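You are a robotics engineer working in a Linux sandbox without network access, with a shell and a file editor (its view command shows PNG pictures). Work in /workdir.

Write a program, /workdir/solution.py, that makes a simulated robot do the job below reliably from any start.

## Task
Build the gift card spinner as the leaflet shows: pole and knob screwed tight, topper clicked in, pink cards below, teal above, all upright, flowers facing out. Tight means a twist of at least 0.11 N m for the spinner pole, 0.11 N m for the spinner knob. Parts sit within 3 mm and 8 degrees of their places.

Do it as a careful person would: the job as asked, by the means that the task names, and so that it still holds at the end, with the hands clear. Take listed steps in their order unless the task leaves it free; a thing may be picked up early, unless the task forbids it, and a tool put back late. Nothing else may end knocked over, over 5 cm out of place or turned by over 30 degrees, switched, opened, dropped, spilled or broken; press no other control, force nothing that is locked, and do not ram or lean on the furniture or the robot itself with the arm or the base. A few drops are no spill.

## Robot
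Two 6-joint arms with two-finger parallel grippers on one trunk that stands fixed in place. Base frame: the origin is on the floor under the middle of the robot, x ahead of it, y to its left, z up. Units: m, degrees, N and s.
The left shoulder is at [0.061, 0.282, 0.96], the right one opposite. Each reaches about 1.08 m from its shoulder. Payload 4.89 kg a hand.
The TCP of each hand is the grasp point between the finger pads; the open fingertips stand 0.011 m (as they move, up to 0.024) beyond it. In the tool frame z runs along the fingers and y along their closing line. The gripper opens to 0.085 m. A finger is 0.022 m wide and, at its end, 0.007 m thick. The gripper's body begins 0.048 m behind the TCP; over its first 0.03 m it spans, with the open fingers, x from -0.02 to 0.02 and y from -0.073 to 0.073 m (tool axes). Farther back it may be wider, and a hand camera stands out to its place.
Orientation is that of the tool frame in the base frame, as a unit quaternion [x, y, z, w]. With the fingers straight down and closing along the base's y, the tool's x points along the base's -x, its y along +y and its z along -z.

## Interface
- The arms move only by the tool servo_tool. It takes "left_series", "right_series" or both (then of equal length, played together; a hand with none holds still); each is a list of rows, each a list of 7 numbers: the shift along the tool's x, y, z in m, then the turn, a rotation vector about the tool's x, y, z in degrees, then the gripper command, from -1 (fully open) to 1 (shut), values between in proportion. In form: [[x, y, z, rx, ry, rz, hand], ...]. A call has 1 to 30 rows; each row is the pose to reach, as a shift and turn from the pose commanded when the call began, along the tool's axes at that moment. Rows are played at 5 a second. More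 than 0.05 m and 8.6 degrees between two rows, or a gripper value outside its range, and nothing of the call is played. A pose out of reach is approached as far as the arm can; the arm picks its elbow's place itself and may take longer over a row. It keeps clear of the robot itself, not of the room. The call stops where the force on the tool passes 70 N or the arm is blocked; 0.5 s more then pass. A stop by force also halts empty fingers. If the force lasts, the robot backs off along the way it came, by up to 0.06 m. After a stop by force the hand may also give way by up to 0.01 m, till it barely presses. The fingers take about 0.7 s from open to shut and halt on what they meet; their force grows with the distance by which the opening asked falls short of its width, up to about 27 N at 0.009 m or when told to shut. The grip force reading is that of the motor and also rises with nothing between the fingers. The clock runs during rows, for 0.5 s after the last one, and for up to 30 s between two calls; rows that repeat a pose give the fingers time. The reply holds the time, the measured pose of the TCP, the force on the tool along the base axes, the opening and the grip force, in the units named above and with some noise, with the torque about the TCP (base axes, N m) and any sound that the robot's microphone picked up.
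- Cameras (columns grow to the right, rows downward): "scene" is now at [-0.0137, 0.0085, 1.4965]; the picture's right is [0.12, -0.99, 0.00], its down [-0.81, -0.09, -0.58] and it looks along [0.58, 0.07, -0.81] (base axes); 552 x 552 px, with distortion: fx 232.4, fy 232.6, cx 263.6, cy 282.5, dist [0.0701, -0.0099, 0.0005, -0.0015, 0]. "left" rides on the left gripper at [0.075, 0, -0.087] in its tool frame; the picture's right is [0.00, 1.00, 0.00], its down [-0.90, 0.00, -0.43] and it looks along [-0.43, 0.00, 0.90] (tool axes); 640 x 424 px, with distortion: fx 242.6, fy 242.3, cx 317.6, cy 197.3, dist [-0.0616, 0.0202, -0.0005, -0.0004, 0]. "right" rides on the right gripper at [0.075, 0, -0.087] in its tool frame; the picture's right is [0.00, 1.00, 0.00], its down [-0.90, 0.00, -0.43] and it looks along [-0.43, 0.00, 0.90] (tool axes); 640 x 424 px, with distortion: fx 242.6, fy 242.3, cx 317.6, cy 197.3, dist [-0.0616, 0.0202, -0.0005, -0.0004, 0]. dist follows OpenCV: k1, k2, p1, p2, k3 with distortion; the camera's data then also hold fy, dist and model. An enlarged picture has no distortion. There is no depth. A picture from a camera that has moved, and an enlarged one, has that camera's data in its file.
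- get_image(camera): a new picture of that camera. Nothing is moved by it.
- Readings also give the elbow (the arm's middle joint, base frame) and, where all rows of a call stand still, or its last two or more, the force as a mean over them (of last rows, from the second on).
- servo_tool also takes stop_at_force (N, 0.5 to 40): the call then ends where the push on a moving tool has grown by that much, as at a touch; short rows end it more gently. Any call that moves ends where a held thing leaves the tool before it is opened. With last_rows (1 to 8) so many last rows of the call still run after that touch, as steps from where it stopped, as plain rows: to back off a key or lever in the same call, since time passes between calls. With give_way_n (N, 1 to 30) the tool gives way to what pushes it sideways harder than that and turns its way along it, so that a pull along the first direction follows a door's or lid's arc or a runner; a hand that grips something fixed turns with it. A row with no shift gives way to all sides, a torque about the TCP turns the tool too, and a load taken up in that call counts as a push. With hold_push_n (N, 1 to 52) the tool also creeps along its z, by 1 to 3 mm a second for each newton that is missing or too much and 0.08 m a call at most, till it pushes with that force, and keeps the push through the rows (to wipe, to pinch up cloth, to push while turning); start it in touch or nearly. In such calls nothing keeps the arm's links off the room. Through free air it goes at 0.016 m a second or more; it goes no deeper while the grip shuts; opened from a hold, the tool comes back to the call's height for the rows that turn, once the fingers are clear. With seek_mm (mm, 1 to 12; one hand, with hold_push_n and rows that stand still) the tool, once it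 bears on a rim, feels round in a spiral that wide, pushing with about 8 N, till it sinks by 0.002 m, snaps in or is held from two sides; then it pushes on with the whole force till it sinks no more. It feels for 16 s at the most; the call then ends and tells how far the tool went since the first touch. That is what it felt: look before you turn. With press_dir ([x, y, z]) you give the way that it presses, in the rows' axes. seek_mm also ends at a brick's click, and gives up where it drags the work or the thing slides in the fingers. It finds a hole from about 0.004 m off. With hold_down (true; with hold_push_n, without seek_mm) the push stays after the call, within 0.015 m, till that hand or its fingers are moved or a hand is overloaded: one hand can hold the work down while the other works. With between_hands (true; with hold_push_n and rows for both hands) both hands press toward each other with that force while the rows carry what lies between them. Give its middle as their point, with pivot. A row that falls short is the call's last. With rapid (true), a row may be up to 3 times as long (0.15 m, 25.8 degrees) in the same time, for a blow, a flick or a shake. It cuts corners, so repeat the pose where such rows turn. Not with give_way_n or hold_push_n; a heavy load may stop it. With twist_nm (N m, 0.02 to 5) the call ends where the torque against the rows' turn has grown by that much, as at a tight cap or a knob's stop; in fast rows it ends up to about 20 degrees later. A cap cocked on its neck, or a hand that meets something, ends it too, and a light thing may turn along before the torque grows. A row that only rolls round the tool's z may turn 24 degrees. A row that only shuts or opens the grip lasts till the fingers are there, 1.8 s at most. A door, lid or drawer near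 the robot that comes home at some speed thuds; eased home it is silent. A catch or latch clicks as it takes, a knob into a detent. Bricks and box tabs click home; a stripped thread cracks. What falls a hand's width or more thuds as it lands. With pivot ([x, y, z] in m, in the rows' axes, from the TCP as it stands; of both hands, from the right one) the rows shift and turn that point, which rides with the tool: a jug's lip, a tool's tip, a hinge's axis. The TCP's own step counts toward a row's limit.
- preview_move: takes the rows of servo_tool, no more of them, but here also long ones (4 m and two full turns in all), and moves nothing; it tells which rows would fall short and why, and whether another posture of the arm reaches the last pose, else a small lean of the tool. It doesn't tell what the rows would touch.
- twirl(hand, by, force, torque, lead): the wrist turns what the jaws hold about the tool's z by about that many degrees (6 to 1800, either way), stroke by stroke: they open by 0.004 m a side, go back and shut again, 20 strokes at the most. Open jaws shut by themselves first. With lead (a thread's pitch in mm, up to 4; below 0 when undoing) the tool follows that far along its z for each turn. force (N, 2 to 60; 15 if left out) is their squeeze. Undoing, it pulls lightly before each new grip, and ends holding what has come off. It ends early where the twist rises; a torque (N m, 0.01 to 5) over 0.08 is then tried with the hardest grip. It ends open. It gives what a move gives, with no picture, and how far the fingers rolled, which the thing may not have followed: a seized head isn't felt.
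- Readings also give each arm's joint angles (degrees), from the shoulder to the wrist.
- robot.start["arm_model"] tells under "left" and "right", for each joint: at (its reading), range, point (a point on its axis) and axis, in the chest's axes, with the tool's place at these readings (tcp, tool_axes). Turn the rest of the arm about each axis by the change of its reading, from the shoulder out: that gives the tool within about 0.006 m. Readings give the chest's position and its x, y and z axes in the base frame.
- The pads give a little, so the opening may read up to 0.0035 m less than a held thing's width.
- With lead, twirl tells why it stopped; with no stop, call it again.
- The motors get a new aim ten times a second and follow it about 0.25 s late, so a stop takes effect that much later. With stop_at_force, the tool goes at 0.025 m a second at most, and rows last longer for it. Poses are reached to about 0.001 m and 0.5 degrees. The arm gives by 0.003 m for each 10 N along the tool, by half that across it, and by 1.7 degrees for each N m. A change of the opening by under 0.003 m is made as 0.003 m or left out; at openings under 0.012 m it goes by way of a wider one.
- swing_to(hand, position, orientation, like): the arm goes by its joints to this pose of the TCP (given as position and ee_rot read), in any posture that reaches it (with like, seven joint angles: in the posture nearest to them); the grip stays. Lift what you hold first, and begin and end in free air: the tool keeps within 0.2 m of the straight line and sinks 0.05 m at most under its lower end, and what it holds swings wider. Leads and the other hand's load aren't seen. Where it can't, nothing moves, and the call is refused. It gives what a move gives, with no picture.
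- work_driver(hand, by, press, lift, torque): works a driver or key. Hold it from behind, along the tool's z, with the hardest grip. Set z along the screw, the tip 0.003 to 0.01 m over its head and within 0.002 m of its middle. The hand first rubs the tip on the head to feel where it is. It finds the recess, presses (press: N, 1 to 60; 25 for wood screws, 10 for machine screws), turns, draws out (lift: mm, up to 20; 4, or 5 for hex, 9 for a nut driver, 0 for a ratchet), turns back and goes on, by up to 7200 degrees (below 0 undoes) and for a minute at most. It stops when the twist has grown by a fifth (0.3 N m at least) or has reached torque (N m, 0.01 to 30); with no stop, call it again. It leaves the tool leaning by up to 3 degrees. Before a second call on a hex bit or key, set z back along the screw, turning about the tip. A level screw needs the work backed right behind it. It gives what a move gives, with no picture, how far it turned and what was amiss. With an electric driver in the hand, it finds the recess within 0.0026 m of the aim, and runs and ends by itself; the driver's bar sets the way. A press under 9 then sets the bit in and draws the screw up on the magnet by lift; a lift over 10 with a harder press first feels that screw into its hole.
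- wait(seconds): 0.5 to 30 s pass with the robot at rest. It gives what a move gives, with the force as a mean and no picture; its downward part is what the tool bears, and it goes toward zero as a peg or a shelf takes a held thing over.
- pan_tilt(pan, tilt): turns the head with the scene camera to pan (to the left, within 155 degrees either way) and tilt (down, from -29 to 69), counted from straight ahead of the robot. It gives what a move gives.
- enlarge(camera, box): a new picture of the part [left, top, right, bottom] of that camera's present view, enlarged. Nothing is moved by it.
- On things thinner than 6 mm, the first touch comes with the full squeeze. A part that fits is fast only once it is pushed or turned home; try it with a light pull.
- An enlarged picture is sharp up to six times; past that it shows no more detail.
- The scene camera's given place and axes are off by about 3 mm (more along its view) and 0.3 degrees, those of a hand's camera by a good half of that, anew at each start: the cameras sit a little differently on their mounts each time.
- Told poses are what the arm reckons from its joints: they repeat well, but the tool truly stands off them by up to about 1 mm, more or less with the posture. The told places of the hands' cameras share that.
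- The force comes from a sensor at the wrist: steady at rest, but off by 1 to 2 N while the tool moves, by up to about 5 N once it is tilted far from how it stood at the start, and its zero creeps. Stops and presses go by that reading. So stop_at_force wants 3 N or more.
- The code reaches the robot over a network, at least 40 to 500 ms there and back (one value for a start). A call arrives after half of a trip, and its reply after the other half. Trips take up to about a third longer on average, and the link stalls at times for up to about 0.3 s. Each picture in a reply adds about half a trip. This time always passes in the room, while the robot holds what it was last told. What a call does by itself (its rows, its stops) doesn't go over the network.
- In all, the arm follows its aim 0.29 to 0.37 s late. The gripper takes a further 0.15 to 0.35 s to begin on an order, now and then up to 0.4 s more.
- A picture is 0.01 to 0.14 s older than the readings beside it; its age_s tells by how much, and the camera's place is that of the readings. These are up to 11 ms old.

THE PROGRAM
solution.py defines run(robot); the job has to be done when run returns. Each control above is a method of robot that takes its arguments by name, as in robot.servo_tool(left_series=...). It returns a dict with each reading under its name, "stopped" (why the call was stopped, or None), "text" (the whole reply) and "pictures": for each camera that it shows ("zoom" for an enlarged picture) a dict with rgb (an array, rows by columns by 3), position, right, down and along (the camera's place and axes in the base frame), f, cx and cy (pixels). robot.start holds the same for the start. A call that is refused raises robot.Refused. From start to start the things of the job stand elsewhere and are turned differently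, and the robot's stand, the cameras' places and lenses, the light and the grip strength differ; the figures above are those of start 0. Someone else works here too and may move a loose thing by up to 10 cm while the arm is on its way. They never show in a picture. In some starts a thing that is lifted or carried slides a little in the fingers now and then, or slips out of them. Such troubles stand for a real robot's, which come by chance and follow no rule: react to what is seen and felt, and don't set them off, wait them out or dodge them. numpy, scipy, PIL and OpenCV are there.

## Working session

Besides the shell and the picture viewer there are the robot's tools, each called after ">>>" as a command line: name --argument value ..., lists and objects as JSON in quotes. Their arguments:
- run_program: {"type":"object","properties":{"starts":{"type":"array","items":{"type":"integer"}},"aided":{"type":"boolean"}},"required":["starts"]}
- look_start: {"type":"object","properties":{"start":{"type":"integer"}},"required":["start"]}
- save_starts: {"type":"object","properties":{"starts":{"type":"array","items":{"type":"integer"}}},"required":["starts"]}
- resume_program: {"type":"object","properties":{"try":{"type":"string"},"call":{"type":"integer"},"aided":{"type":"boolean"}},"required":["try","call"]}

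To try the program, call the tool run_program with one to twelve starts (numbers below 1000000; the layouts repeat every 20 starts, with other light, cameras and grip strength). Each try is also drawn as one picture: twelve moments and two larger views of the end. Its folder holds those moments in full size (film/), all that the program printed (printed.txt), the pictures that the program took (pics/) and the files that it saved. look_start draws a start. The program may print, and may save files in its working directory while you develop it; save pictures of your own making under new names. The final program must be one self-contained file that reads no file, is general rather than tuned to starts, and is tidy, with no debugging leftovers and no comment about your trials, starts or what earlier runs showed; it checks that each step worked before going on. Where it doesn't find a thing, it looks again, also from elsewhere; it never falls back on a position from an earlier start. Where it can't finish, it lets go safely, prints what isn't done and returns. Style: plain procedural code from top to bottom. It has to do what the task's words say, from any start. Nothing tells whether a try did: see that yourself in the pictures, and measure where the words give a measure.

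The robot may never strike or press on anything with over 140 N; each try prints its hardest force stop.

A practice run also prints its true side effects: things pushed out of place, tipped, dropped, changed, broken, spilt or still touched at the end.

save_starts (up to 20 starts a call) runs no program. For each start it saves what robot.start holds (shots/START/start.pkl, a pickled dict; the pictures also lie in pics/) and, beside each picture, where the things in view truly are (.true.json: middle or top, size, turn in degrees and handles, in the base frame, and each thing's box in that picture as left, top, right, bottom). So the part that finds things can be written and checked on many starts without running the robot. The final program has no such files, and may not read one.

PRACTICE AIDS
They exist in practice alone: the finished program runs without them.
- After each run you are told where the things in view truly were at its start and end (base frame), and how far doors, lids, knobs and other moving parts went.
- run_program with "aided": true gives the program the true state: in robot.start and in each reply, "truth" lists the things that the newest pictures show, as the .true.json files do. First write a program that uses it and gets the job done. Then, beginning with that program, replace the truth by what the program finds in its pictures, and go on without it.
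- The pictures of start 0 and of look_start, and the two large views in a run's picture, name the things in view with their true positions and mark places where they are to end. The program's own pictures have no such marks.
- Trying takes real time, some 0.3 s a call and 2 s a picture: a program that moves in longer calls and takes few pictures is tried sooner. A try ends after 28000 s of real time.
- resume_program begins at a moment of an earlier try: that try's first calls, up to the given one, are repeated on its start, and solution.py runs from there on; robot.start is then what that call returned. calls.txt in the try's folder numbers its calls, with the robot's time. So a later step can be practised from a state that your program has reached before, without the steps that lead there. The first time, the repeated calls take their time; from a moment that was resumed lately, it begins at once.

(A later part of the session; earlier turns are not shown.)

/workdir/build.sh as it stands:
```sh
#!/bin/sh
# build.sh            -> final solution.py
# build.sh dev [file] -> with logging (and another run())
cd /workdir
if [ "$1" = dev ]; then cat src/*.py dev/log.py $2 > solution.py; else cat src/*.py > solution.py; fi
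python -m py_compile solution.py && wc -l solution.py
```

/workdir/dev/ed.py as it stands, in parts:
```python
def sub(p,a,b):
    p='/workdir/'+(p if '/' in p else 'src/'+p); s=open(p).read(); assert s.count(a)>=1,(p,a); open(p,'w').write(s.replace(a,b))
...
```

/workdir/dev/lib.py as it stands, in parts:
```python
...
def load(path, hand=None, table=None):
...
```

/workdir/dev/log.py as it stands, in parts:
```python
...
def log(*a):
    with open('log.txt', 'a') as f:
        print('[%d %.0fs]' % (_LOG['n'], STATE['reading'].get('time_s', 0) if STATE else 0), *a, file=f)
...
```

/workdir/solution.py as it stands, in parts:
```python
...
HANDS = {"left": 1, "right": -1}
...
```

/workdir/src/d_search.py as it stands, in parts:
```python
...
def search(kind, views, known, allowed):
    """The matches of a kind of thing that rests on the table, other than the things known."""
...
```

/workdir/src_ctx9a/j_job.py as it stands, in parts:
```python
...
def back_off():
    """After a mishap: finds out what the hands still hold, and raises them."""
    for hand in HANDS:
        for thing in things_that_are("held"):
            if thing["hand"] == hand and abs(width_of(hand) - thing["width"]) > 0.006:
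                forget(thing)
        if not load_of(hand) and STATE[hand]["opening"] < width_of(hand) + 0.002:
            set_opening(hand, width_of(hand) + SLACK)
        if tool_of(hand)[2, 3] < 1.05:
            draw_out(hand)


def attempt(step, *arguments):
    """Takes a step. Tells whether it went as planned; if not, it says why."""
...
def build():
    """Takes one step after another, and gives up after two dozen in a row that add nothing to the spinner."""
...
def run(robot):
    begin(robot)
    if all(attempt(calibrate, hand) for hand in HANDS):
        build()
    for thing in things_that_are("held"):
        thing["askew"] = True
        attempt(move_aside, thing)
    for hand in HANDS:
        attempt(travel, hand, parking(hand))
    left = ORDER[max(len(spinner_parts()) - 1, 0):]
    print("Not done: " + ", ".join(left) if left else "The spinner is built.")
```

```bash
cd /workdir && grep "mark [0-9.]*!" runs/021_start*/log.txt | cut -c10-170; echo; sed -n 418,436p runs/021_start81/log.txt | cut -c1-170; echo; python3 - <<'E'
import re,glob,numpy as np
# final marks of each decisive measurement by kind/state
from collections import defaultdict
D=defaultdict(list)
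for f in glob.glob('runs/02[01]_start*/log.txt'):
    by=defaultdict(list)
    for l in open(f):
        m=re.search(r'fit (\w+) (\w+)(\+\d+)? v(\d+) .* mark ([\d.]+)',l)
        if m: by[(m[4],m[1],m[2])].append(float(m[5]))
    for (v,s,k),x in by.items(): D[s,k].append((max(x),f[5:16],v))
for k,x in sorted(D.items()):
    x=sorted(x); print(k,len(x),'median',x[len(x)//2][0],x[:4])
E
```

```text
start77/log.txt:[71 169s]   fit held ring v71 (0.7372 -0.0036 0.7410 x29.9 t0.2/147) d [0.0 0.0 0.0] 0.0deg mark 0.00! true[-0.2 0.6 15.0] t1
start77/log.txt:[71 169s]   fit held ring v71 (0.7372 -0.0036 0.7410 x29.9 t0.2/147) d [0.0 0.0 0.0] 0.0deg mark 0.00! true[-0.2 0.6 15.0] t1
start77/log.txt:[203 534s]   fit loose carousel v190 (0.5709 0.1773 0.7400 x3.3 t0.0/0) d [-0.2 -0.0 0.0] 0.0deg mark 0.66! true[0.1 0.7 0.0] t0
start77/log.txt:[203 534s]   fit loose pink v196 (0.6003 -0.3607 0.7480 x-179.3 t0.0/0) d [-0.9 0.0 0.0] 0.6deg mark 0.63! true[2.9 1.7 -0.1] t0
start77/log.txt:[203 534s]   fit loose teal v196 (0.5547 -0.3611 0.7480 x-178.7 t0.0/0) d [-0.8 -1.5 0.0] 0.5deg mark 0.62! true[2.5 1.1 -0.1] t0
start77/log.txt:[203 534s]   fit loose teal v185 (0.7336 0.3373 0.7480 x-175.4 t0.0/0) d [0.2 -0.7 0.0] 0.8deg mark 0.67! true[-0.4 0.7 -0.1] t0
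start77/log.txt:[203 534s]   fit loose teal v185 (0.8248 0.3444 0.7480 x-175.1 t0.0/0) d [-0.7 -0.6 0.0] 0.8deg mark 0.75! true[-0.6 1.6 -0.1] t0
start77/log.txt:[203 534s]   fit loose teal v198 (0.6938 -0.3597 0.7480 x-179.3 t0.0/0) d [0.6 0.0 0.0] 0.1deg mark 0.64! true[1.4 1.7 -0.1] t0
start77/log.txt:[203 534s]   fit loose topper v196 (0.5902 -0.4567 0.7485 x0.1 t96.0/-180) d [-0.4 1.2 0.0] 0.2deg mark 0.64! true[2.3 1.8 0.4] t96
start77/log.txt:[203 534s]   fit loose knob v183 (0.5831 0.3309 0.7540 x67.8 t90.0/68) d [-0.7 -0.0 0.0] 0.7deg mark 0.66! true[0.1 0.4 0.0] t90
start77/log.txt:[203 534s]   fit loose block v203 (0.7783 -0.2578 0.7400 x-0.0 t0.0/0) d [-1.7 -1.2 0.0] 1.3deg mark 0.50! true[1.7 2.8 0.0] t0
start83/log.txt:[53 133s]   fit loose foot v53 (0.8812 -0.0739 0.7400 x0.0 t0.0/0) d [9.5 -10.2 0.0] 0.0deg mark 0.13! true[-6.2 82.9 -3.0] t0
start83/log.txt:[82 192s]   fit loose carousel v69 (0.7565 0.1409 0.7400 x23.5 t0.0/0) d [-0.2 0.5 0.0] 0.0deg mark 0.57! true[0.5 -0.9 0.0] t0
start83/log.txt:[82 192s]   fit loose carousel v82 (0.6370 -0.1758 0.7400 x-0.2 t0.0/0) d [-2.0 -1.8 0.0] 0.2deg mark 0.59! true[2.0 1.8 0.0] t0
start83/log.txt:[82 192s]   fit loose pink v64 (0.7251 0.3437 0.7480 x-169.4 t0.0/0) d [0.1 -1.3 0.0] 0.8deg mark 0.67! true[0.1 -0.7 -0.1] t0
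start83/log.txt:[82 192s]   fit loose pink v64 (0.8162 0.3596 0.7480 x-170.3 t0.0/0) d [0.9 0.5 0.0] 0.8deg mark 0.75! true[-0.1 -0.6 -0.1] t0
start83/log.txt:[82 192s]   fit loose pink v77 (0.7992 -0.3719 0.7480 x161.0 t0.0/0) d [0.9 0.0 0.0] 2.0deg mark 0.72! true[-0.1 1.8 -0.1] t0
start83/log.txt:[82 192s]   fit loose pink v77 (0.7552 -0.3581 0.7480 x162.1 t0.0/0) d [0.6 0.3 0.0] 1.1deg mark 0.67! true[-0.0 1.1 -0.1] t0
start83/log.txt:[82 192s]   fit loose teal v67 (0.8614 0.3677 0.7480 x-169.7 t0.0/0) d [0.4 0.7 0.0] 1.3deg mark 0.69! true[-0.2 -0.6 -0.1] t0
start83/log.txt:[82 192s]   fit loose teal v80 (0.8423 -0.3848 0.7480 x162.6 t0.0/0) d [-0.5 0.3 0.0] 2.6deg mark 0.69! true[0.8 0.8 -0.1] t0
start83/log.txt:[82 192s]   fit loose teal v77 (0.7114 -0.3444 0.7480 x162.5 t0.0/0) d [0.4 0.5 0.0] 0.4deg mark 0.72! true[-0.2 1.4 -0.1] t0
start83/log.txt:[82 192s]   fit loose teal v64 (0.7703 0.3515 0.7480 x-169.5 t0.0/0) d [0.2 -0.4 0.0] 0.3deg mark 0.72! true[-0.2 -0.5 -0.1] t0
start83/log.txt:[82 192s]   fit loose topper v82 (0.6040 -0.3390 0.7485 x-109.6 t96.0/70) d [-0.8 0.6 0.0] 0.0deg mark 0.76! true[1.8 1.0 0.4] t96
start83/log.txt:[82 192s]   fit loose ring v69 (0.9542 0.2028 0.7400 x0.0 t0.0/0) d [0.1 0.8 0.0] 0.0deg mark 0.64! true[-0.2 -1.8 0.0] t0
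start83/log.txt:[82 192s]   fit loose pole v82 (0.7655 -0.2049 0.7400 x0.0 t0.0/0) d [-1.0 -0.2 0.0] 0.0deg mark 0.52! true[0.5 0.9 -0.5] t0
start83/log.txt:[82 192s]   fit loose knob v64 (0.5955 0.3557 0.7540 x24.8 t90.0/25) d [0.4 -0.1 0.0] 0.0deg mark 0.73! true[0.2 -0.3 0.0] t90
start83/log.txt:[82 192s]   fit loose block v82 (0.8787 -0.2565 0.7400 x-0.3 t0.0/0) d [-1.8 -0.5 0.0] 0.7deg mark 0.49! true[1.3 1.5 0.0] t0
start83/log.txt:[326 981s]   fit built foot+8 v326 (0.7290 -0.0134 0.7400 x0.0 t0.0/0) d [-0.4 -0.9 0.0] 0.0deg mark 0.25! true[0.0 1.4 -3.0] t0
start87/log.txt:[75 201s]   fit loose carousel v75 (0.6186 -0.2039 0.7400 x8.0 t0.0/0) d [-0.1 -0.4 0.0] 0.2deg mark 0.66! true[-0.6 1.9 0.0] t0
start87/log.txt:[75 201s]   fit loose carousel v62 (0.8556 0.1533 0.7400 x3.8 t0.0/0) d [-1.7 0.9 0.0] 0.0deg mark 0.56! true[-0.6 0.7 0.0] t0
start87/log.txt:[75 201s]   fit loose pink v70 (0.6740 -0.3932 0.7480 x166.1 t0.0/0) d [0.6 -0.4 0.0] 0.6deg mark 0.71! true[-1.8 2.2 -0.1] t0
start87/log.txt:[75 201s]   fit loose pink v70 (0.6287 -0.3821 0.7480 x166.4 t0.0/0) d [-0.1 -0.0 0.0] 0.3deg mark 0.82! true[-0.5 1.0 -0.1] t0
start87/log.txt:[75 201s]   fit loose pink v57 (0.6627 0.3448 0.7480 x-156.3 t0.0/0) d [-0.1 1.2 0.0] 0.1deg mark 0.70! true[-1.6 0.3 -0.1] t0
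start87/log.txt:[75 201s]   fit loose pink v55 (0.5793 0.3076 0.7480 x-156.6 t0.0/0) d [1.0 0.9 0.0] 2.9deg mark 0.63! true[-3.1 0.5 -0.1] t0
start87/log.txt:[75 201s]   fit loose teal v70 (0.7185 -0.4035 0.7480 x166.3 t0.0/0) d [0.3 -0.3 0.0] 0.3deg mark 0.71! true[-1.3 1.5 -0.1] t0
start87/log.txt:[75 201s]   fit loose teal v68 (0.5839 -0.3713 0.7480 x166.4 t0.0/0) d [-0.3 -0.1 0.0] 0.1deg mark 0.74! true[-0.7 1.3 -0.1] t0
start87/log.txt:[75 201s]   fit loose teal v57 (0.7053 0.3624 0.7480 x-156.3 t0.0/0) d [0.4 0.9 0.0] 0.1deg mark 0.63! true[-2.1 0.7 -0.1] t0
start87/log.txt:[75 201s]   fit loose teal v62 (0.6206 0.3268 0.7480 x-156.5 t0.0/0) d [-0.6 2.2 0.0] 0.0deg mark 0.64! true[-1.4 0.3 -0.1] t0
start87/log.txt:[75 201s]   fit loose topper v70 (0.7848 -0.3653 0.7485 x-141.4 t96.0/39) d [0.1 -0.6 0.0] 0.1deg mark 0.76! true[-1.4 2.2 0.4] t96
start87/log.txt:[75 201s]   fit loose pole v75 (0.7199 -0.2332 0.7400 x0.0 t0.0/0) d [0.1 -0.1 0.0] 0.0deg mark 0.54! true[-0.9 1.2 -0.5] t0
start87/log.txt:[75 201s]   fit loose knob v53 (0.5421 -0.0102 0.7540 x46.9 t90.0/47) d [0.5 0.2 0.0] 0.9deg mark 0.71! true[-2.4 2.0 0.0] t90
start87/log.txt:[75 201s]   fit loose block v75 (0.8313 -0.2570 0.7400 x0.1 t0.0/0) d [0.1 -0.5 0.0] 0.1deg mark 0.51! true[-1.3 2.0 0.0] t0
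start87/log.txt:[110 288s]   fit held ring v110 (0.6858 -0.0223 0.7407 x-59.7 t0.3/164) d [0.0 0.0 0.0] 0.0deg mark 0.00! true[-0.8 0.3 15.3] t0
start87/log.txt:[110 288s]   fit held ring v110 (0.6858 -0.0223 0.7407 x-59.7 t0.3/164) d [0.0 0.0 0.0] 0.0deg mark 0.00! true[-0.8 0.3 15.3] t0
start87/log.txt:[155 400s]   fit loose carousel v142 (0.8568 0.1525 0.7400 x3.8 t0.0/0) d [-0.5 0.0 0.0] 0.1deg mark 0.64! true[-1.8 1.5 0.0] t0
start87/log.txt:[155 400s]   fit loose pink v148 (0.6739 -0.3921 0.7480 x166.5 t0.0/0) d [0.6 0.7 0.0] 0.2deg mark 0.66! true[-1.8 1.1 -0.1] t0
start87/log.txt:[155 400s]   fit loose pink v148 (0.6293 -0.3813 0.7480 x166.5 t0.0/0) d [0.6 0.7 0.0] 0.4deg mark 0.69! true[-1.2 0.3 -0.1] t0
start87/log.txt:[155 400s]   fit loose pink v135 (0.6628 0.3426 0.7480 x-156.4 t0.0/0) d [-0.0 -0.9 0.0] 0.1deg mark 0.70! true[-1.6 2.5 -0.1] t0
start87/log.txt:[155 400s]   fit loose pink v135 (0.5789 0.3059 0.7480 x-156.7 t0.0/0) d [0.6 -0.7 0.0] 2.8deg mark 0.71! true[-2.8 2.1 -0.1] t0
start87/log.txt:[155 400s]   fit loose teal v148 (0.7182 -0.4030 0.7480 x166.6 t0.0/0) d [0.0 0.3 0.0] 0.0deg mark 0.71! true[-1.0 0.9 -0.1] t0
start87/log.txt:[155 400s]   fit loose teal v148 (0.5845 -0.3711 0.7480 x165.7 t0.0/0) d [0.3 0.2 0.0] 0.9deg mark 0.69! true[-1.4 1.0 -0.1] t0
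start87/log.txt:[155 400s]   fit loose teal v135 (0.7048 0.3606 0.7480 x-156.6 t0.0/0) d [-0.0 -0.9 0.0] 0.4deg mark 0.67! true[-1.7 2.4 -0.1] t0
start87/log.txt:[155 400s]   fit loose teal v135 (0.6209 0.3240 0.7480 x-157.1 t0.0/0) d [-0.3 -0.6 0.0] 0.7deg mark 0.67! true[-1.7 3.1 -0.1] t0
start87/log.txt:[155 400s]   fit loose topper v150 (0.7846 -0.3649 0.7485 x-141.5 t96.0/39) d [-0.1 -0.2 0.0] 0.1deg mark 0.77! true[-1.2 1.7 0.4] t96
start87/log.txt:[155 400s]   fit loose pole v150 (0.7200 -0.2328 0.7400 x0.0 t0.0/0) d [0.2 0.3 0.0] 0.0deg mark 0.52! true[-1.0 0.8 -0.5] t0
start87/log.txt:[155 400s]   fit loose knob v133 (0.5416 -0.0106 0.7540 x44.5 t90.0/44) d [-0.0 -0.3 0.0] 1.6deg mark 0.69! true[-2.4 3.0 0.0] t90
start87/log.txt:[155 400s]   fit loose block v150 (0.8314 -0.2563 0.7400 x0.7 t0.0/0) d [0.2 0.3 0.0] 0.7deg mark 0.47! true[-1.4 1.3 0.0] t0
start87/log.txt:[422 1377s]   fit loose teal v417 (0.7180 -0.4031 0.7480 x166.7 t0.0/0) d [-0.1 0.1 0.0] 0.1deg mark 0.78! true[-0.8 1.1 -0.1] t0
start87/log.txt:[422 1377s]   fit loose teal v404 (0.7048 0.3618 0.7480 x-156.3 t0.0/0) d [-0.0 0.3 0.0] 0.2deg mark 0.75! true[-1.7 1.3 -0.1] t0
start87/log.txt:[422 1377s]   fit loose topper v420 (0.7848 -0.3651 0.7485 x-141.4 t96.0/39) d [0.1 -0.4 0.0] 0.1deg mark 0.77! true[-1.4 1.9 0.4] t96
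start87/log.txt:[422 1377s]   fit loose block v417 (0.8313 -0.2564 0.7400 x0.1 t0.0/0) d [0.2 0.2 0.0] 0.1deg mark 0.52! true[-1.3 1.4 0.0] t0
start88/log.txt:[41 108s]   fit loose ring v41 (0.5291 0.0559 0.7400 x0.0 t0.0/0) d [8.8 9.7 0.0] 0.0deg mark 0.11! true[55.9 -0.9 0.0] t0
start88/log.txt:[69 158s]   fit loose carousel v60 (0.5536 -0.1731 0.7400 x67.8 t0.0/0) d [0.1 0.0 0.0] 0.0deg mark 0.67! true[-0.6 0.1 0.0] t0
start88/log.txt:[69 158s]   fit loose carousel v56 (0.5742 0.2155 0.7400 x4.4 t0.0/0) d [-0.1 -0.5 0.0] 0.2deg mark 0.66! true[-0.2 1.5 0.0] t0
start88/log.txt:[69 158s]   fit loose pink v64 (0.6845 -0.3239 0.7480 x161.2 t0.0/0) d [0.1 -0.9 0.0] 0.2deg mark 0.70! true[-0.3 0.9 -0.1] t0
start88/log.txt:[69 158s]   fit loose pink v64 (0.7286 -0.3368 0.7480 x161.5 t0.0/0) d [0.6 0.8 0.0] 0.1deg mark 0.68! true[-0.4 -0.2 -0.1] t0
start88/log.txt:[69 158s]   fit loose pink v49 (0.5667 0.4335 0.7480 x151.4 t0.0/0) d [-1.1 -0.1 0.0] 0.8deg mark 0.65! true[0.5 0.4 -0.1] t0
start88/log.txt:[69 158s]   fit loose pink v51 (0.6483 0.3901 0.7480 x151.6 t0.0/0) d [0.1 0.3 0.0] 0.6deg mark 0.72! true[-0.1 -0.2 -0.1] t0
start88/log.txt:[69 158s]   fit loose teal v51 (0.6878 0.3682 0.7480 x151.6 t0.0/0) d [-0.6 0.2 0.0] 0.7deg mark 0.82! true[0.3 -0.3 -0.1] t0
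start88/log.txt:[69 158s]   fit loose teal v64 (0.7718 -0.3513 0.7480 x161.1 t0.0/0) d [0.3 0.3 0.0] 0.3deg mark 0.70! true[0.4 -0.8 -0.1] t0
start88/log.txt:[69 158s]   fit loose teal v64 (0.6414 -0.3078 0.7480 x161.4 t0.0/0) d [0.3 0.4 0.0] 0.3deg mark 0.75! true[-0.3 -0.3 -0.1] t0
start88/log.txt:[69 158s]   fit loose teal v51 (0.6079 0.4118 0.7480 x151.2 t0.0/0) d [1.3 0.1 0.0] 0.7deg mark 0.69! true[-0.7 0.1 -0.1] t0
start88/log.txt:[69 158s]   fit loose topper v62 (0.4941 -0.3593 0.7485 x162.3 t96.0/-18) d [-0.0 -0.1 0.0] 0.0deg mark 0.76! true[-0.3 0.6 0.4] t96
start88/log.txt:[69 158s]   fit loose pole v69 (0.7868 -0.1140 0.7400 x0.0 t0.0/0) d [0.3 -0.0 0.0] 0.0deg mark 0.52! true[0.2 -1.0 -0.5] t0
start88/log.txt:[69 158s]   fit loose knob v56 (0.8290 0.1478 0.7540 x14.5 t90.0/14) d [-0.8 -1.0 0.0] 1.1deg mark 0.59! true[0.6 0.7 0.0] t90
start88/log.txt:[69 158s]   fit loose block v69 (0.7800 -0.2045 0.7400 x0.1 t0.0/0) d [-0.1 1.1 0.0] 0.0deg mark 0.55! true[0.0 -0.5 0.0] t0
start89/log.txt:[69 169s]   fit held ring v69 (0.7287 -0.0128 0.7413 x-30.1 t0.2/-43) d [0.0 0.0 0.0] 0.0deg mark 0.00! true[-0.7 -0.2 14.7] t1
start89/log.txt:[69 169s]   fit held ring v69 (0.7287 -0.0128 0.7413 x-30.1 t0.2/-43) d [0.0 0.0 0.0] 0.0deg mark 0.00! true[-0.7 -0.2 14.7] t1
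start89/log.txt:[263 844s]   fit built foot+8 v263 (0.7284 -0.0124 0.7400 x0.0 t0.0/0) d [0.3 0.3 0.0] 0.0deg mark 0.30! true[-0.4 -0.6 -3.0] t0
start90/log.txt:[100 230s]   fit held ring v100 (0.7115 0.0415 0.7414 x-0.3 t0.3/-132) d [0.0 0.0 0.0] 0.0deg mark 0.00! true[-0.5 0.5 14.6] t1
start90/log.txt:[100 230s]   fit held ring v100 (0.7115 0.0415 0.7414 x-0.3 t0.3/-132) d [0.0 0.0 0.0] 0.0deg mark 0.00! true[-0.5 0.5 14.6] t1
start92/log.txt:[52 118s]   fit held ring v52 (0.6908 -0.0458 0.7413 x-30.1 t0.2/-41) d [0.0 0.0 0.0] 0.0deg mark 0.00! true[-0.8 -0.2 14.7] t1
start92/log.txt:[52 118s]   fit held ring v52 (0.6908 -0.0458 0.7413 x-30.1 t0.2/-41) d [0.0 0.0 0.0] 0.0deg mark 0.00! true[-0.8 -0.2 14.7] t1
start93/log.txt:[55 136s]   fit loose foot v55 (0.8027 0.0856 0.7400 x0.0 t0.0/0) d [1.1 -13.7 0.0] 0.0deg mark 0.12! true[-39.7 -51.6 -3.0] t0
start93/log.txt:[83 188s]   fit loose carousel v83 (0.6673 -0.1143 0.7400 x65.2 t0.0/0) d [-0.9 0.3 0.0] 0.2deg mark 0.57! true[1.7 1.3 0.0] t0
start93/log.txt:[83 188s]   fit loose carousel v70 (0.5662 0.1927 0.7400 x69.1 t0.0/0) d [0.3 0.7 0.0] 0.2deg mark 0.65! true[-0.2 0.3 0.0] t0
start93/log.txt:[83 188s]   fit loose pink v83 (0.7188 -0.2596 0.7480 x179.3 t0.0/0) d [-0.4 0.2 0.0] 0.5deg mark 0.71! true[0.3 0.6 -0.1] t0
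start93/log.txt:[83 188s]   fit loose pink v83 (0.6727 -0.2593 0.7480 x178.0 t0.0/0) d [0.4 -0.4 0.0] 0.8deg mark 0.76! true[0.5 0.3 -0.1] t0
start93/log.txt:[83 188s]   fit loose pink v65 (0.6743 0.3647 0.7480 x-150.5 t0.0/0) d [-0.0 -0.1 0.0] 0.3deg mark 0.70! true[-0.2 0.4 -0.1] t0
start93/log.txt:[83 188s]   fit loose pink v65 (0.7546 0.4093 0.7480 x-150.3 t0.0/0) d [0.3 -0.1 0.0] 0.6deg mark 0.70! true[0.6 -0.2 -0.1] t0
start93/log.txt:[83 188s]   fit loose teal v68 (0.7947 0.4314 0.7480 x-150.4 t0.0/0) d [0.6 -0.4 0.0] 0.5deg mark 0.74! true[0.5 0.7 -0.1] t0
start93/log.txt:[83 188s]   fit loose teal v83 (0.6263 -0.2585 0.7480 x179.5 t0.0/0) d [-0.4 -0.6 0.0] 0.1deg mark 0.76! true[0.8 0.5 -0.1] t0
start93/log.txt:[83 188s]   fit loose teal v65 (0.7145 0.3870 0.7480 x-150.5 t0.0/0) d [0.1 0.1 0.0] 0.7deg mark 0.69! true[-0.4 0.1 -0.1] t0
start93/log.txt:[83 188s]   fit loose teal v83 (0.7647 -0.2601 0.7480 x179.1 t0.0/0) d [-0.3 0.1 0.0] 0.1deg mark 0.75! true[0.5 0.1 -0.1] t0
start93/log.txt:[83 188s]   fit loose topper v78 (0.6536 -0.3770 0.7485 x152.4 t96.0/-28) d [0.4 0.2 0.0] 0.1deg mark 0.76! true[-0.0 -0.2 0.4] t96
start93/log.txt:[83 188s]   fit loose ring v70 (0.7826 0.2672 0.7400 x60.0 t0.0/0) d [-0.4 0.2 0.0] 0.0deg mark 0.68! true[-0.6 -0.2 0.0] t0
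start93/log.txt:[83 188s]   fit loose pole v83 (0.8826 -0.0250 0.7400 x0.0 t0.0/0) d [-0.1 0.1 0.0] 0.0deg mark 0.48! true[0.4 -1.0 -0.5] t0
start93/log.txt:[83 188s]   fit loose knob v68 (0.8896 0.4030 0.7540 x160.9 t90.0/161) d [0.1 0.5 0.0] 0.5deg mark 0.67! true[0.4 0.1 0.0] t90
start93/log.txt:[83 188s]   fit loose block v83 (0.8290 -0.1558 0.7400 x-0.1 t0.0/0) d [-0.7 -0.2 0.0] 0.3deg mark 0.49! 
start93/log.txt:[352 1026s]   fit built foot+8 v352 (0.7102 0.0324 0.7400 x0.0 t0.0/0) d [-0.2 0.1 0.0] 0.0deg mark 0.24! true[-0.2 -0.4 -3.0] t0
start96/log.txt:[39 105s]   fit loose foot v39 (0.7651 -0.0123 0.7400 x0.0 t0.0/0) d [-4.4 -12.9 0.0] 0.0deg mark 0.11! true[-30.1 -65.7 -3.0] t0
start96/log.txt:[68 165s]   fit loose carousel v46 (0.5659 0.0644 0.7400 x24.2 t0.0/0) d [0.3 0.1 0.0] 0.1deg mark 0.65! true[0.1 0.6 0.0] t0
start96/log.txt:[68 165s]   fit loose carousel v68 (0.5687 -0.1962 0.7400 x39.3 t0.0/0) d [-0.4 -0.1 0.0] 0.0deg mark 0.64! true[0.3 0.2 0.0] t0
start96/log.txt:[68 165s]   fit loose pink v63 (0.6742 -0.3644 0.7480 x176.9 t0.0/0) d [0.6 -1.7 0.0] 0.5deg mark 0.73! true[-0.1 2.4 -0.1] t0
start96/log.txt:[68 165s]   fit loose pink v48 (0.5470 0.3382 0.7480 x167.9 t0.0/0) d [1.2 0.9 0.0] 0.8deg mark 0.74! true[0.2 -0.2 -0.1] t0
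start96/log.txt:[68 165s]   fit loose pink v63 (0.7200 -0.3650 0.7480 x177.0 t0.0/0) d [-0.2 0.1 0.0] 0.1deg mark 0.70! true[-0.8 1.0 -0.1] t0
start96/log.txt:[68 165s]   fit loose pink v50 (0.6366 0.3176 0.7480 x167.4 t0.0/0) d [0.6 -0.1 0.0] 0.4deg mark 0.80! true[-0.4 0.3 -0.1] t0
start96/log.txt:[68 165s]   fit loose teal v48 (0.5917 0.3283 0.7480 x167.9 t0.0/0) d [0.4 0.8 0.0] 0.0deg mark 0.66! true[0.5 -0.3 -0.1] t0
start96/log.txt:[68 165s]   fit loose teal v50 (0.6814 0.3083 0.7480 x167.8 t0.0/0) d [0.7 0.4 0.0] 0.3deg mark 0.79! true[-0.2 -0.4 -0.1] t0
start96/log.txt:[68 165s]   fit loose teal v63 (0.6278 -0.3596 0.7480 x177.2 t0.0/0) d [-0.5 0.9 0.0] 1.2deg mark 0.78! true[0.4 0.6 -0.1] t0
start96/log.txt:[68 165s]   fit loose teal v63 (0.7656 -0.3666 0.7480 x177.0 t0.0/0) d [0.2 0.4 0.0] 1.2deg mark 0.73! true[-0.4 -0.5 -0.1] t0
start96/log.txt:[68 165s]   fit loose topper v61 (0.5561 -0.4719 0.7485 x-69.3 t96.0/111) d [-0.5 -0.2 0.0] 0.9deg mark 0.75! true[-0.4 1.1 0.4] t96
start96/log.txt:[68 165s]   fit loose ring v59 (0.6107 -0.0762 0.7400 x0.0 t0.0/0) d [-0.0 0.5 0.0] 0.0deg mark 0.67! true[0.3 0.2 0.0] t0
start96/log.txt:[68 165s]   fit loose pole v68 (0.6962 -0.1824 0.7400 x0.0 t0.0/0) d [-0.4 -0.2 0.0] 0.0deg mark 0.52! true[0.8 -0.6 -0.5] t0
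start96/log.txt:[68 165s]   fit loose knob v55 (0.9036 0.1426 0.7540 x97.0 t90.0/97) d [-1.0 -0.3 0.0] 2.0deg mark 0.51! true[0.6 0.6 0.0] t90
start96/log.txt:[68 165s]   fit loose block v68 (0.7796 -0.2556 0.7400 x-0.0 t0.0/0) d [-1.0 0.2 0.0] 0.6deg mark 0.56! true[0.4 0.6 0.0] t0
start96/log.txt:[98 229s]   fit held ring v98 (0.7204 -0.0210 0.7410 x-30.1 t0.1/140) d [0.0 0.0 0.0] 0.0deg mark 0.00! true[-0.4 0.0 15.0] t1
start96/log.txt:[98 229s]   fit held ring v98 (0.7204 -0.0210 0.7410 x-30.1 t0.1/140) d [0.0 0.0 0.0] 0.0deg mark 0.00! true[-0.4 0.0 15.0] t1

[363 1014s]   fit built foot+12 v363 (0.6848 0.0801 0.7400 x-30.0 t0.0/0) d [0.1 -0.1 0.0] 0.0deg mark 0.50 true[-0.8 -1.1 -3.0] t0
[364 1014s]   fit loose teal v364 (0.6868 0.0281 0.8870 x-89.4 t0.4/91) d [1.4 -0.3 -0.0] 0.4deg mark 0.65 true[-0.8 -0.2 -0.1] t0
[364 1014s]   fit loose teal v364 (0.6868 0.0281 0.8871 x-89.4 t0.4/91) d [0.0 0.0 0.1] 0.0deg mark 0.65 true[-0.8 -0.2 -0.2] t0
[364 1014s]   fit loose teal v364 (0.6868 0.0281 0.8871 x-89.4 t0.4/91) d [0.0 0.0 -7.9] 0.0deg mark 0.65 true[-0.8 -0.2 -0.2] t0
[364 1014s] CARRY topper loose right (0.6145 -0.0741 0.7625 y-20.7 p-50.0) -> SPINNER (0.6659 0.0799 0.9859 y0.6 p46.0) cost 9.8
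[369 1027s]   fit loose topper v369 (0.5683 -0.0565 0.7485 x159.4 t96.0/-21) d [-1.6 0.8 0.0] 0.1deg mark 0.71 true[-0.1 0.2 0.4] t96
[371 1032s]   play {'stop_at_force': 5} off [-0.2 -0.3 0.1] F [-1.8, -0.2, 1.7] M [-0.08, -0.31, -0.03]
[372 1032s]   fit loose topper v372 (0.5685 -0.0563 0.7485 x159.4 t96.0/-21) d [0.2 0.2 0.0] 0.0deg mark 0.70 true[-0.3 -0.0 0.4] t96
[373 1034s]   grip 0.0559 34.9 F [-1.9, -0.1, 1.9]
[377 1045s]   fit held topper v377 (0.6846 0.0820 0.9654 x-0.3 t0.2/-127) d [0.7 0.2 0.0] 1.1deg mark 0.50 true[-0.5 0.1 -0.1] t1
[377 1045s]   fit held topper v377 (0.6846 0.0817 0.9654 x-0.9 t0.2/128) d [0.7 -0.0 0.0] 1.7deg mark 0.50 true[-0.5 0.2 -0.1] t1
[377 1045s]   fit held topper v377 (0.6846 0.0820 0.9654 x-0.3 t0.2/-125) d [-0.0 0.2 -0.0] 0.7deg mark 0.50 true[-0.5 0.1 -0.1] t1
[377 1045s]   fit held topper v377 (0.6879 0.0818 0.9589 x1.0 t0.2/128) d [-7.8 0.0 -3.4] 0.2deg mark 0.26 true[-3.9 0.1 6.4] t1
[377 1045s]   fit held topper v377 (0.6879 0.0821 0.9589 x2.7 t0.4/-103) d [-0.0 0.3 -0.0] 1.8deg mark 0.27 true[-3.9 0.1 6.4] t1
[377 1045s]   fit held topper v377 (0.6850 0.0817 0.9655 x-1.1 t1.0/172) d [0.4 -0.0 0.3] 2.1deg mark 0.50 true[-0.5 0.2 -0.2] t1
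[377 1045s]   fit held topper v377 (0.6850 0.0820 0.9655 x-0.4 t1.0/-171) d [-0.0 0.2 -0.0] 0.7deg mark 0.50 true[-0.5 0.1 -0.2] t1
[378 1045s]   fit built foot+13 v378 (0.6862 0.0793 0.7402 x-30.0 t0.0/0) d [1.4 -0.9 0.2] 0.0deg mark 0.52 true[-2.2 -0.3 -3.2] t0
[378 1045s]   fit built carousel+4 v378 (0.6862 0.0793 0.8832 x0.7 t0.0/0) d [0.0 -0.0 0.0] 0.1deg mark 0.55 true[-2.2 -0.3 -0.2] t0
[378 1045s]   fit built foot+13 v378 (0.6863 0.0792 0.7402 x-30.0 t0.0/0) d [0.1 -0.0 0.0] 0.0deg mark 0.53 true[-2.3 -0.2 -3.2] t0

('built', 'carousel') 540 median 0.51 [(0.31, '020_start99', '360'), (0.34, '021_start85', '300'), (0.35, '020_start80', '318'), (0.35, '021_start92', '297')]
('built', 'foot') 624 median 0.51 [(0.12, '020_start86', '80'), (0.36, '020_start71', '332'), (0.36, '020_start71', '347'), (0.37, '020_start71', '368')]
('held', 'carousel') 61 median 0.56 [(0.51, '020_start84', '95'), (0.51, '021_start89', '214'), (0.51, '021_start89', '86'), (0.52, '020_start80', '80')]
('held', 'foot') 17 median 0.64 [(0.59, '020_start84', '46'), (0.6, '021_start89', '47'), (0.61, '020_start71', '48'), (0.62, '020_start80', '48')]
('held', 'knob') 48 median 0.63 [(0.51, '021_start90', '278'), (0.54, '020_start71', '316'), (0.54, '021_start77', '291'), (0.54, '021_start81', '247')]
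('held', 'pink') 83 median 0.67 [(0.62, '021_start85', '146'), (0.62, '021_start87', '263'), (0.63, '021_start89', '173'), (0.65, '020_start71', '186')]
('held', 'pole') 28 median 0.59 [(0.46, '020_start71', '100'), (0.46, '021_start92', '86'), (0.55, '021_start77', '105'), (0.55, '021_start90', '135')]
('held', 'ring') 33 median 0.57 [(0.51, '020_start99', '77'), (0.51, '021_start96', '98'), (0.54, '020_start84', '76'), (0.54, '020_start95', '80')]
('held', 'teal') 83 median 0.7 [(0.62, '021_start89', '315'), (0.65, '020_start84', '373'), (0.65, '020_start95', '342'), (0.66, '020_start95', '337')]
('held', 'topper') 38 median 0.51 [(0.45, '021_start90', '426'), (0.46, '021_start87', '520'), (0.47, '020_start82', '388'), (0.47, '021_start85', '382')]
('loose', 'block') 20 median 0.49 [(0.42, '020_start77', '310'), (0.43, '020_start77', '178'), (0.47, '020_start71', '234'), (0.47, '021_start87', '150')]
('loose', 'carousel') 150 median 0.57 [(0.51, '020_start84', '90'), (0.52, '020_start84', '217'), (0.52, '021_start81', '221'), (0.52, '021_start89', '202')]
('loose', 'foot') 36 median 0.63 [(0.11, '021_start96', '39'), (0.12, '021_start93', '55'), (0.13, '021_start83', '53'), (0.58, '020_start82', '44')]
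('loose', 'knob') 158 median 0.71 [(0.5, '020_start80', '246'), (0.51, '020_start99', '286'), (0.51, '021_start85', '245'), (0.51, '021_start96', '55')]
('loose', 'pink') 276 median 0.66 [(0.53, '020_start71', '241'), (0.56, '020_start82', '201'), (0.58, '020_start84', '193'), (0.58, '021_start87', '267')]
('loose', 'pole') 101 median 0.51 [(0.17, '020_start77', '198'), (0.21, '020_start77', '154'), (0.21, '020_start77', '415'), (0.24, '020_start77', '372')]
('loose', 'ring') 78 median 0.62 [(0.11, '021_start88', '41'), (0.52, '020_start84', '84'), (0.55, '020_start99', '73'), (0.57, '020_start84', '56')]
('loose', 'teal') 293 median 0.67 [(0.26, '020_start86', '411'), (0.49, '021_start87', '502'), (0.5, '020_start86', '403'), (0.51, '020_start86', '106')]
('loose', 'topper') 115 median 0.66 [(0.49, '021_start87', '524'), (0.51, '020_start82', '395'), (0.52, '021_start94', '385'), (0.53, '020_start77', '176')]
```

```bash
cd /workdir && python3 - <<'E'
import re,glob,json,numpy as np
from scipy.spatial.transform import Rotation
rows=[]
for f in sorted(glob.glob('runs/01[6-9]_start*/log.txt')+glob.glob('runs/02*_start*/log.txt')):
    L=open(f).read().split('\n'); on=False; prev=None; held=None; cur=None
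    for i,l in enumerate(L):
        if 'CARRY' in l: on='CARRY topper' in l and 'SPINNER' in l; pitch=l.split(' p')[-1].split(')')[0]; held=None; cur=None
        m=re.search(r'fit (built foot|held topper)\S* v(\d+) .* mark ([\d.]+)!? true\[(\S+) (\S+) (\S+)\]',l)
        if m:
            e=np.array([float(m[4]),float(m[5])])
            if m[1]=='held topper':
                if held is None or held[2]!=m[2]: held=(e,float(m[3]),m[2],0)
                elif float(m[3])*.93>held[1]: held=(e,float(m[3])*.93,m[2],0)
            elif on and held: cur=(e,m[2])
            else: prev=e
        if on and cur and 'stop_at_force' in l:
            d=json.load(open(f[:-7]+'v%03d.json'%int(cur[1]))); a=np.array(d['along'][:2]); a/=np.linalg.norm(a); s=np.array([-a[1],a[0]])
            off=re.search(r'off \[\S+ \S+ (\S+)\]',l)[1]
            rows.append([float(pitch),(cur[0]-held[0])@a,(prev-held[0])@a,(cur[0]-held[0])@s,(prev-held[0])@s,held[0]@a,float(off)]); print(f[5:16],d['side'][0],np.round(rows[-1],1)); on=False
R=np.array(rows); print('rms now/prev range, now/prev side',np.sqrt((R[:,1:5]**2).mean(0)),'mean',R[:,1:6].mean(0),'avg',np.sqrt((((R[:,1]+R[:,2])/2)**2).mean()))
E
```

```text
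016_start10 r [46.  -1.1 -0.9 -0.7 -0.4  0.   9.7]
016_start34 r [56.   0.4  1.2 -0.2 -0.4 -1.1 10.6]
016_start35 r [-56.    0.8   1.2  -0.2  -0.9  -1.4   4.4]
016_start36 r [46.  -1.4 -0.4 -1.6 -1.5 -0.3 10.1]
016_start37 r [-56.    3.6   4.2   2.5   2.8  -3.7   2.3]
016_start38 r [46.   0.5  1.1  0.1  0.5 -0.7  0. ]
016_start39 l [46.   0.1 -0.3 -0.6 -0.9  0.4 -0. ]
016_start4/ r [-56.   -0.4  -0.9  -1.2  -1.6   1.1   0.7]
017_start47 r [66.   1.4 -0.3  0.3  0.4 -1.1  0.8]
017_start48 r [56.  -1.3 -1.4 -0.8 -0.4  0.8  9.3]
017_start52 r [56.   0.2 -0.2 -0.8 -0.2 -0.2  9.1]
017_start53 r [56.   0.5  2.  -0.2 -0.1 -1.   0.3]
018_start61 r [56.  -0.3 -0.1 -1.5  0.2 -0.5  0.5]
018_start62 r [-56.   -0.6   0.4   0.4   0.5  -0.2   0.2]
018_start63 r [66.  -0.4 -0.2  0.1  0.6 -0.  10.3]
018_start64 r [-32.   -0.5  -0.6   0.   -0.    0.8  11.7]
018_start65 r [56.  -0.8 -0.5  0.2  1.3  0.5  9.9]
018_start66 r [56.   0.  -1.1  0.3 -0.1 -0.3  0.7]
018_start67 r [66.  -0.6 -1.9 -0.3  0.6 -0.1  1.4]
019_start69 r [36.  -0.7  0.   0.1 -0.3 -0.3 11. ]
019_start70 r [-56.   -0.9  -1.8  -1.2  -0.8   1.    9.3]
019_start72 r [56.  -0.6  0.  -1.3 -0.9  0.1 10.4]
019_start73 r [56.   0.7  1.9  0.6  0.5 -0.8  9.6]
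019_start75 r [-56.    0.4  -0.5   0.9   0.4  -0.7  -0.1]
019_start80 r [56.  -2.6 -2.5 -0.2  0.   2.2 12.7]
020_start71 l [46.  -1.4 -0.8  1.   1.7  0.1  1. ]
020_start80 r [56.  -0.3  0.5 -0.4 -0.3 -1.   9.1]
020_start82 r [56.   0.7  0.2 -0.2 -0.8 -0.8  0.8]
020_start84 r [46.  -0.1  0.3 -0.5 -0.7 -0.3  0.3]
020_start86 r [56.   0.2 -0.1  0.3 -0.4  0.8  9.5]
020_start95 l [46.   0.3  2.5 -0.1 -0.9 -0.7  0.4]
020_start99 l [46.  -0.8  1.2  0.2  0.7 -0.1 11.6]
021_start77 r [56.  -0.2  0.7  1.   1.2  0.3 -0.1]
021_start81 r [46.  -1.8 -0.3 -0.3 -1.2 -0.5 15.5]
021_start81 r [46.3 -1.7 -0.1  0.3 -1.  -0.7  1.6]
021_start83 r [66.   0.5  0.6  0.7  0.7 -0.5  0.2]
021_start85 r [56.  -1.6 -0.9  1.1  0.8  0.2 10.6]
021_start87 r [66.  -1.8 -0.8  0.2  0.6 -0.5 11.6]
021_start88 r [56.  -0.9 -0.2 -0.4  0.  -0.4  0.6]
021_start89 r [36.   0.1  0.6 -0.5 -1.4 -1.5  0.8]
021_start90 r [46.  -1.5 -0.2  0.4  0.  -0.7 11.3]
021_start92 r [56.  -0.9 -0.3  0.8  0.1 -0.7  9.8]
021_start93 r [56.  -0.3 -0.1 -0.2 -0.4  0.2  0.3]
021_start94 r [56.   0.2 -0.2  0.1 -0.5 -0.3  0.8]
021_start96 r [46.   1.3  1.4 -0.3  0.1 -0.7  0.2]
rms now/prev range, now/prev side [1.08872962 1.17675426 0.7526258  0.85902042] mean [-0.30185634  0.05004422 -0.04332968 -0.05673795 -0.29093879] avg 1.0393948441366665
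```

```bash
cd /workdir && grep -l "EXC" runs/0{16,17,18,19,20,21}*/printed.txt | xargs grep -h EXC | sort | uniq -c; grep -h "  mount" runs/0{16,17,18,19,20,21}*/log.txt | awk '{print $NF}' | sort -n | awk '{a[NR]=$1} END{print NR, a[1],a[2],a[3],a[int(NR/2)]}'; grep -ho "heard: [a-z ]*" runs/0{20,21}*/log.txt | sort | uniq -c; grep -h "reply twirl" runs/021*/log.txt | sed 's/.*reply twirl//; s/[0-9.]\+/N/g' | sort | uniq -c | cut -c1-300; grep -h "reply twirl" runs/021_start8[13]/log.txt | cut -c1-330
```

```text
      8 EXC RuntimeError: dev: too many troubles
104 0.39 0.39 0.39 0.53
     19 heard: snap
      3 heard: thud
      3 heard: thud 
     24  ['fingers rolled: N', 'strokes: N', 'stopped: the twist at the wrist rose to the torque asked for'] 
     36  ['fingers rolled: N', 'strokes: N'] 
[130 346s]    reply twirl ['fingers rolled: 1040.0', 'strokes: 7'] 
[131 401s]    reply twirl ['fingers rolled: 382.0', 'strokes: 6', 'stopped: the twist at the wrist rose to the torque asked for'] 
[272 743s]    reply twirl ['fingers rolled: 1040.0', 'strokes: 7'] 
[273 808s]    reply twirl ['fingers rolled: 900.0', 'strokes: 6'] 
[274 844s]    reply twirl ['fingers rolled: 202.0', 'strokes: 4', 'stopped: the twist at the wrist rose to the torque asked for'] 
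[176 455s]    reply twirl ['fingers rolled: 1060.0', 'strokes: 7'] 
[177 502s]    reply twirl ['fingers rolled: 393.0', 'strokes: 5', 'stopped: the twist at the wrist rose to the torque asked for'] 
[321 878s]    reply twirl ['fingers rolled: 1040.0', 'strokes: 7'] 
[322 942s]    reply twirl ['fingers rolled: 900.0', 'strokes: 6'] 
[323 977s]    reply twirl ['fingers rolled: 208.0', 'strokes: 4', 'stopped: the twist at the wrist rose to the torque asked for'] 
```

View /workdir/runs/021_start87/film.png

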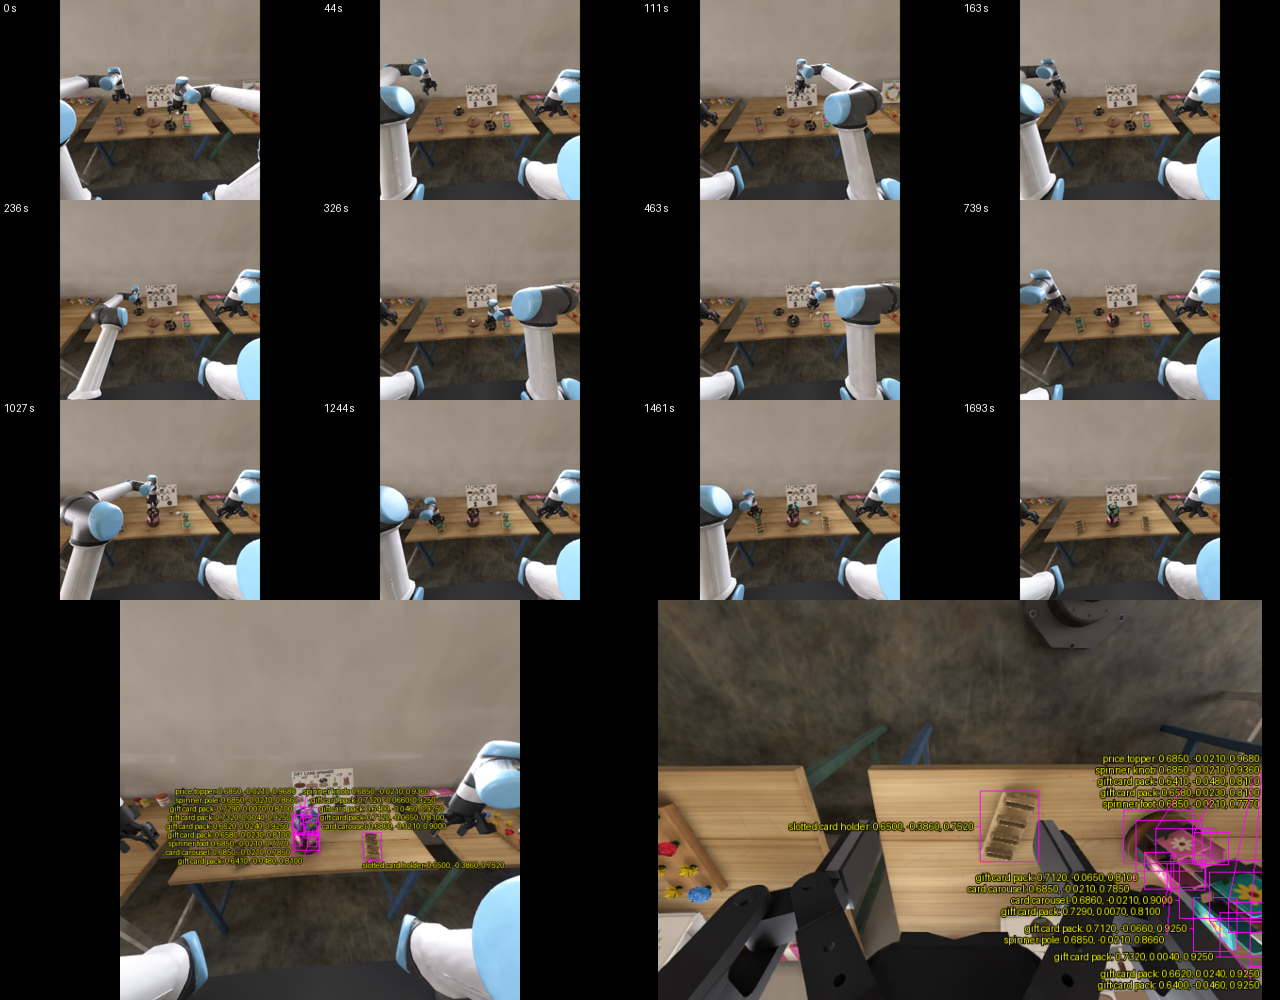

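```bash
cd /workdir && ls runs/021_start87/film; cat runs/021_start87/printed.txt | cut -c1-200; python3 - <<'E'
exec(open('dev/ed.py').read())
sub('j_job.py','''    if all(attempt(calibrate, hand) for hand in HANDS):
        build()
''','''    for hand in HANDS:
        attempt(calibrate, hand)
    build()
''')
E
cat > dev/lint.py <<'E'
import ast,re,collections
s=open('/workdir/solution.py').read(); t=ast.parse(s)
loads=collections.Counter(n.id for n in ast.walk(t) if isinstance(n,ast.Name) and isinstance(n.ctx,ast.Load))
for n in t.body:
    names=[n.name] if isinstance(n,(ast.FunctionDef,ast.ClassDef)) else [a.asname or a.name for a in n.names] if isinstance(n,(ast.Import,ast.ImportFrom)) else [x.id for tg in getattr(n,'targets',[]) for x in ast.walk(tg) if isinstance(x,ast.Name)]
    for x in names:
        if not loads[x]: print('unused',x)
for f in ast.walk(t):
    if isinstance(f,ast.FunctionDef):
        L={n.id for n in ast.walk(f) if isinstance(n,ast.Name) and isinstance(n.ctx,ast.Load)}
        for x in {n.id for n in ast.walk(f) if isinstance(n,ast.Name) and isinstance(n.ctx,ast.Store)}|{a.arg for a in f.args.args}:
            if x not in L and x!='_': print('unused local',f.name,x)
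for i,l in enumerate(s.split('\n')):
    if len(l)>120 or l!=l.rstrip(): print('line',i+1,len(l))
    if re.search(r'truth|debug|open\(|trial\b.*#|#.*(start \d|run \d)',l): print('word',i+1,l.strip())
E
./build.sh && python3 dev/lint.py
```

```text
00_0s.png
01_44s.png
02_111s.png
03_163s.png
04_236s.png
05_326s.png
06_463s.png
07_739s.png
08_1027s.png
09_1244s.png
10_1461s.png
11_1693s.png
Setback: the left hand was stopped: stopped in row 4 (left hand): the held thing left the tool; the commanded pose is now the measured one
Setback: the right hand was stopped: stopped in row 6 (right hand): the held thing left the tool; the commanded pose is now the measured one
Setback: the right hand was stopped: stopped in row 20 (right hand): the held thing left the tool; the commanded pose is now the measured one
The spinner is built.
1823 solution.py
unused run
```

```bash
cd /workdir && ./build.sh dev && du -sh runs && df -h /workdir | tail -1
```

```text
1942 solution.py
5.7G	runs
/dev/vda        252G  7.2G   74G   9% /
```

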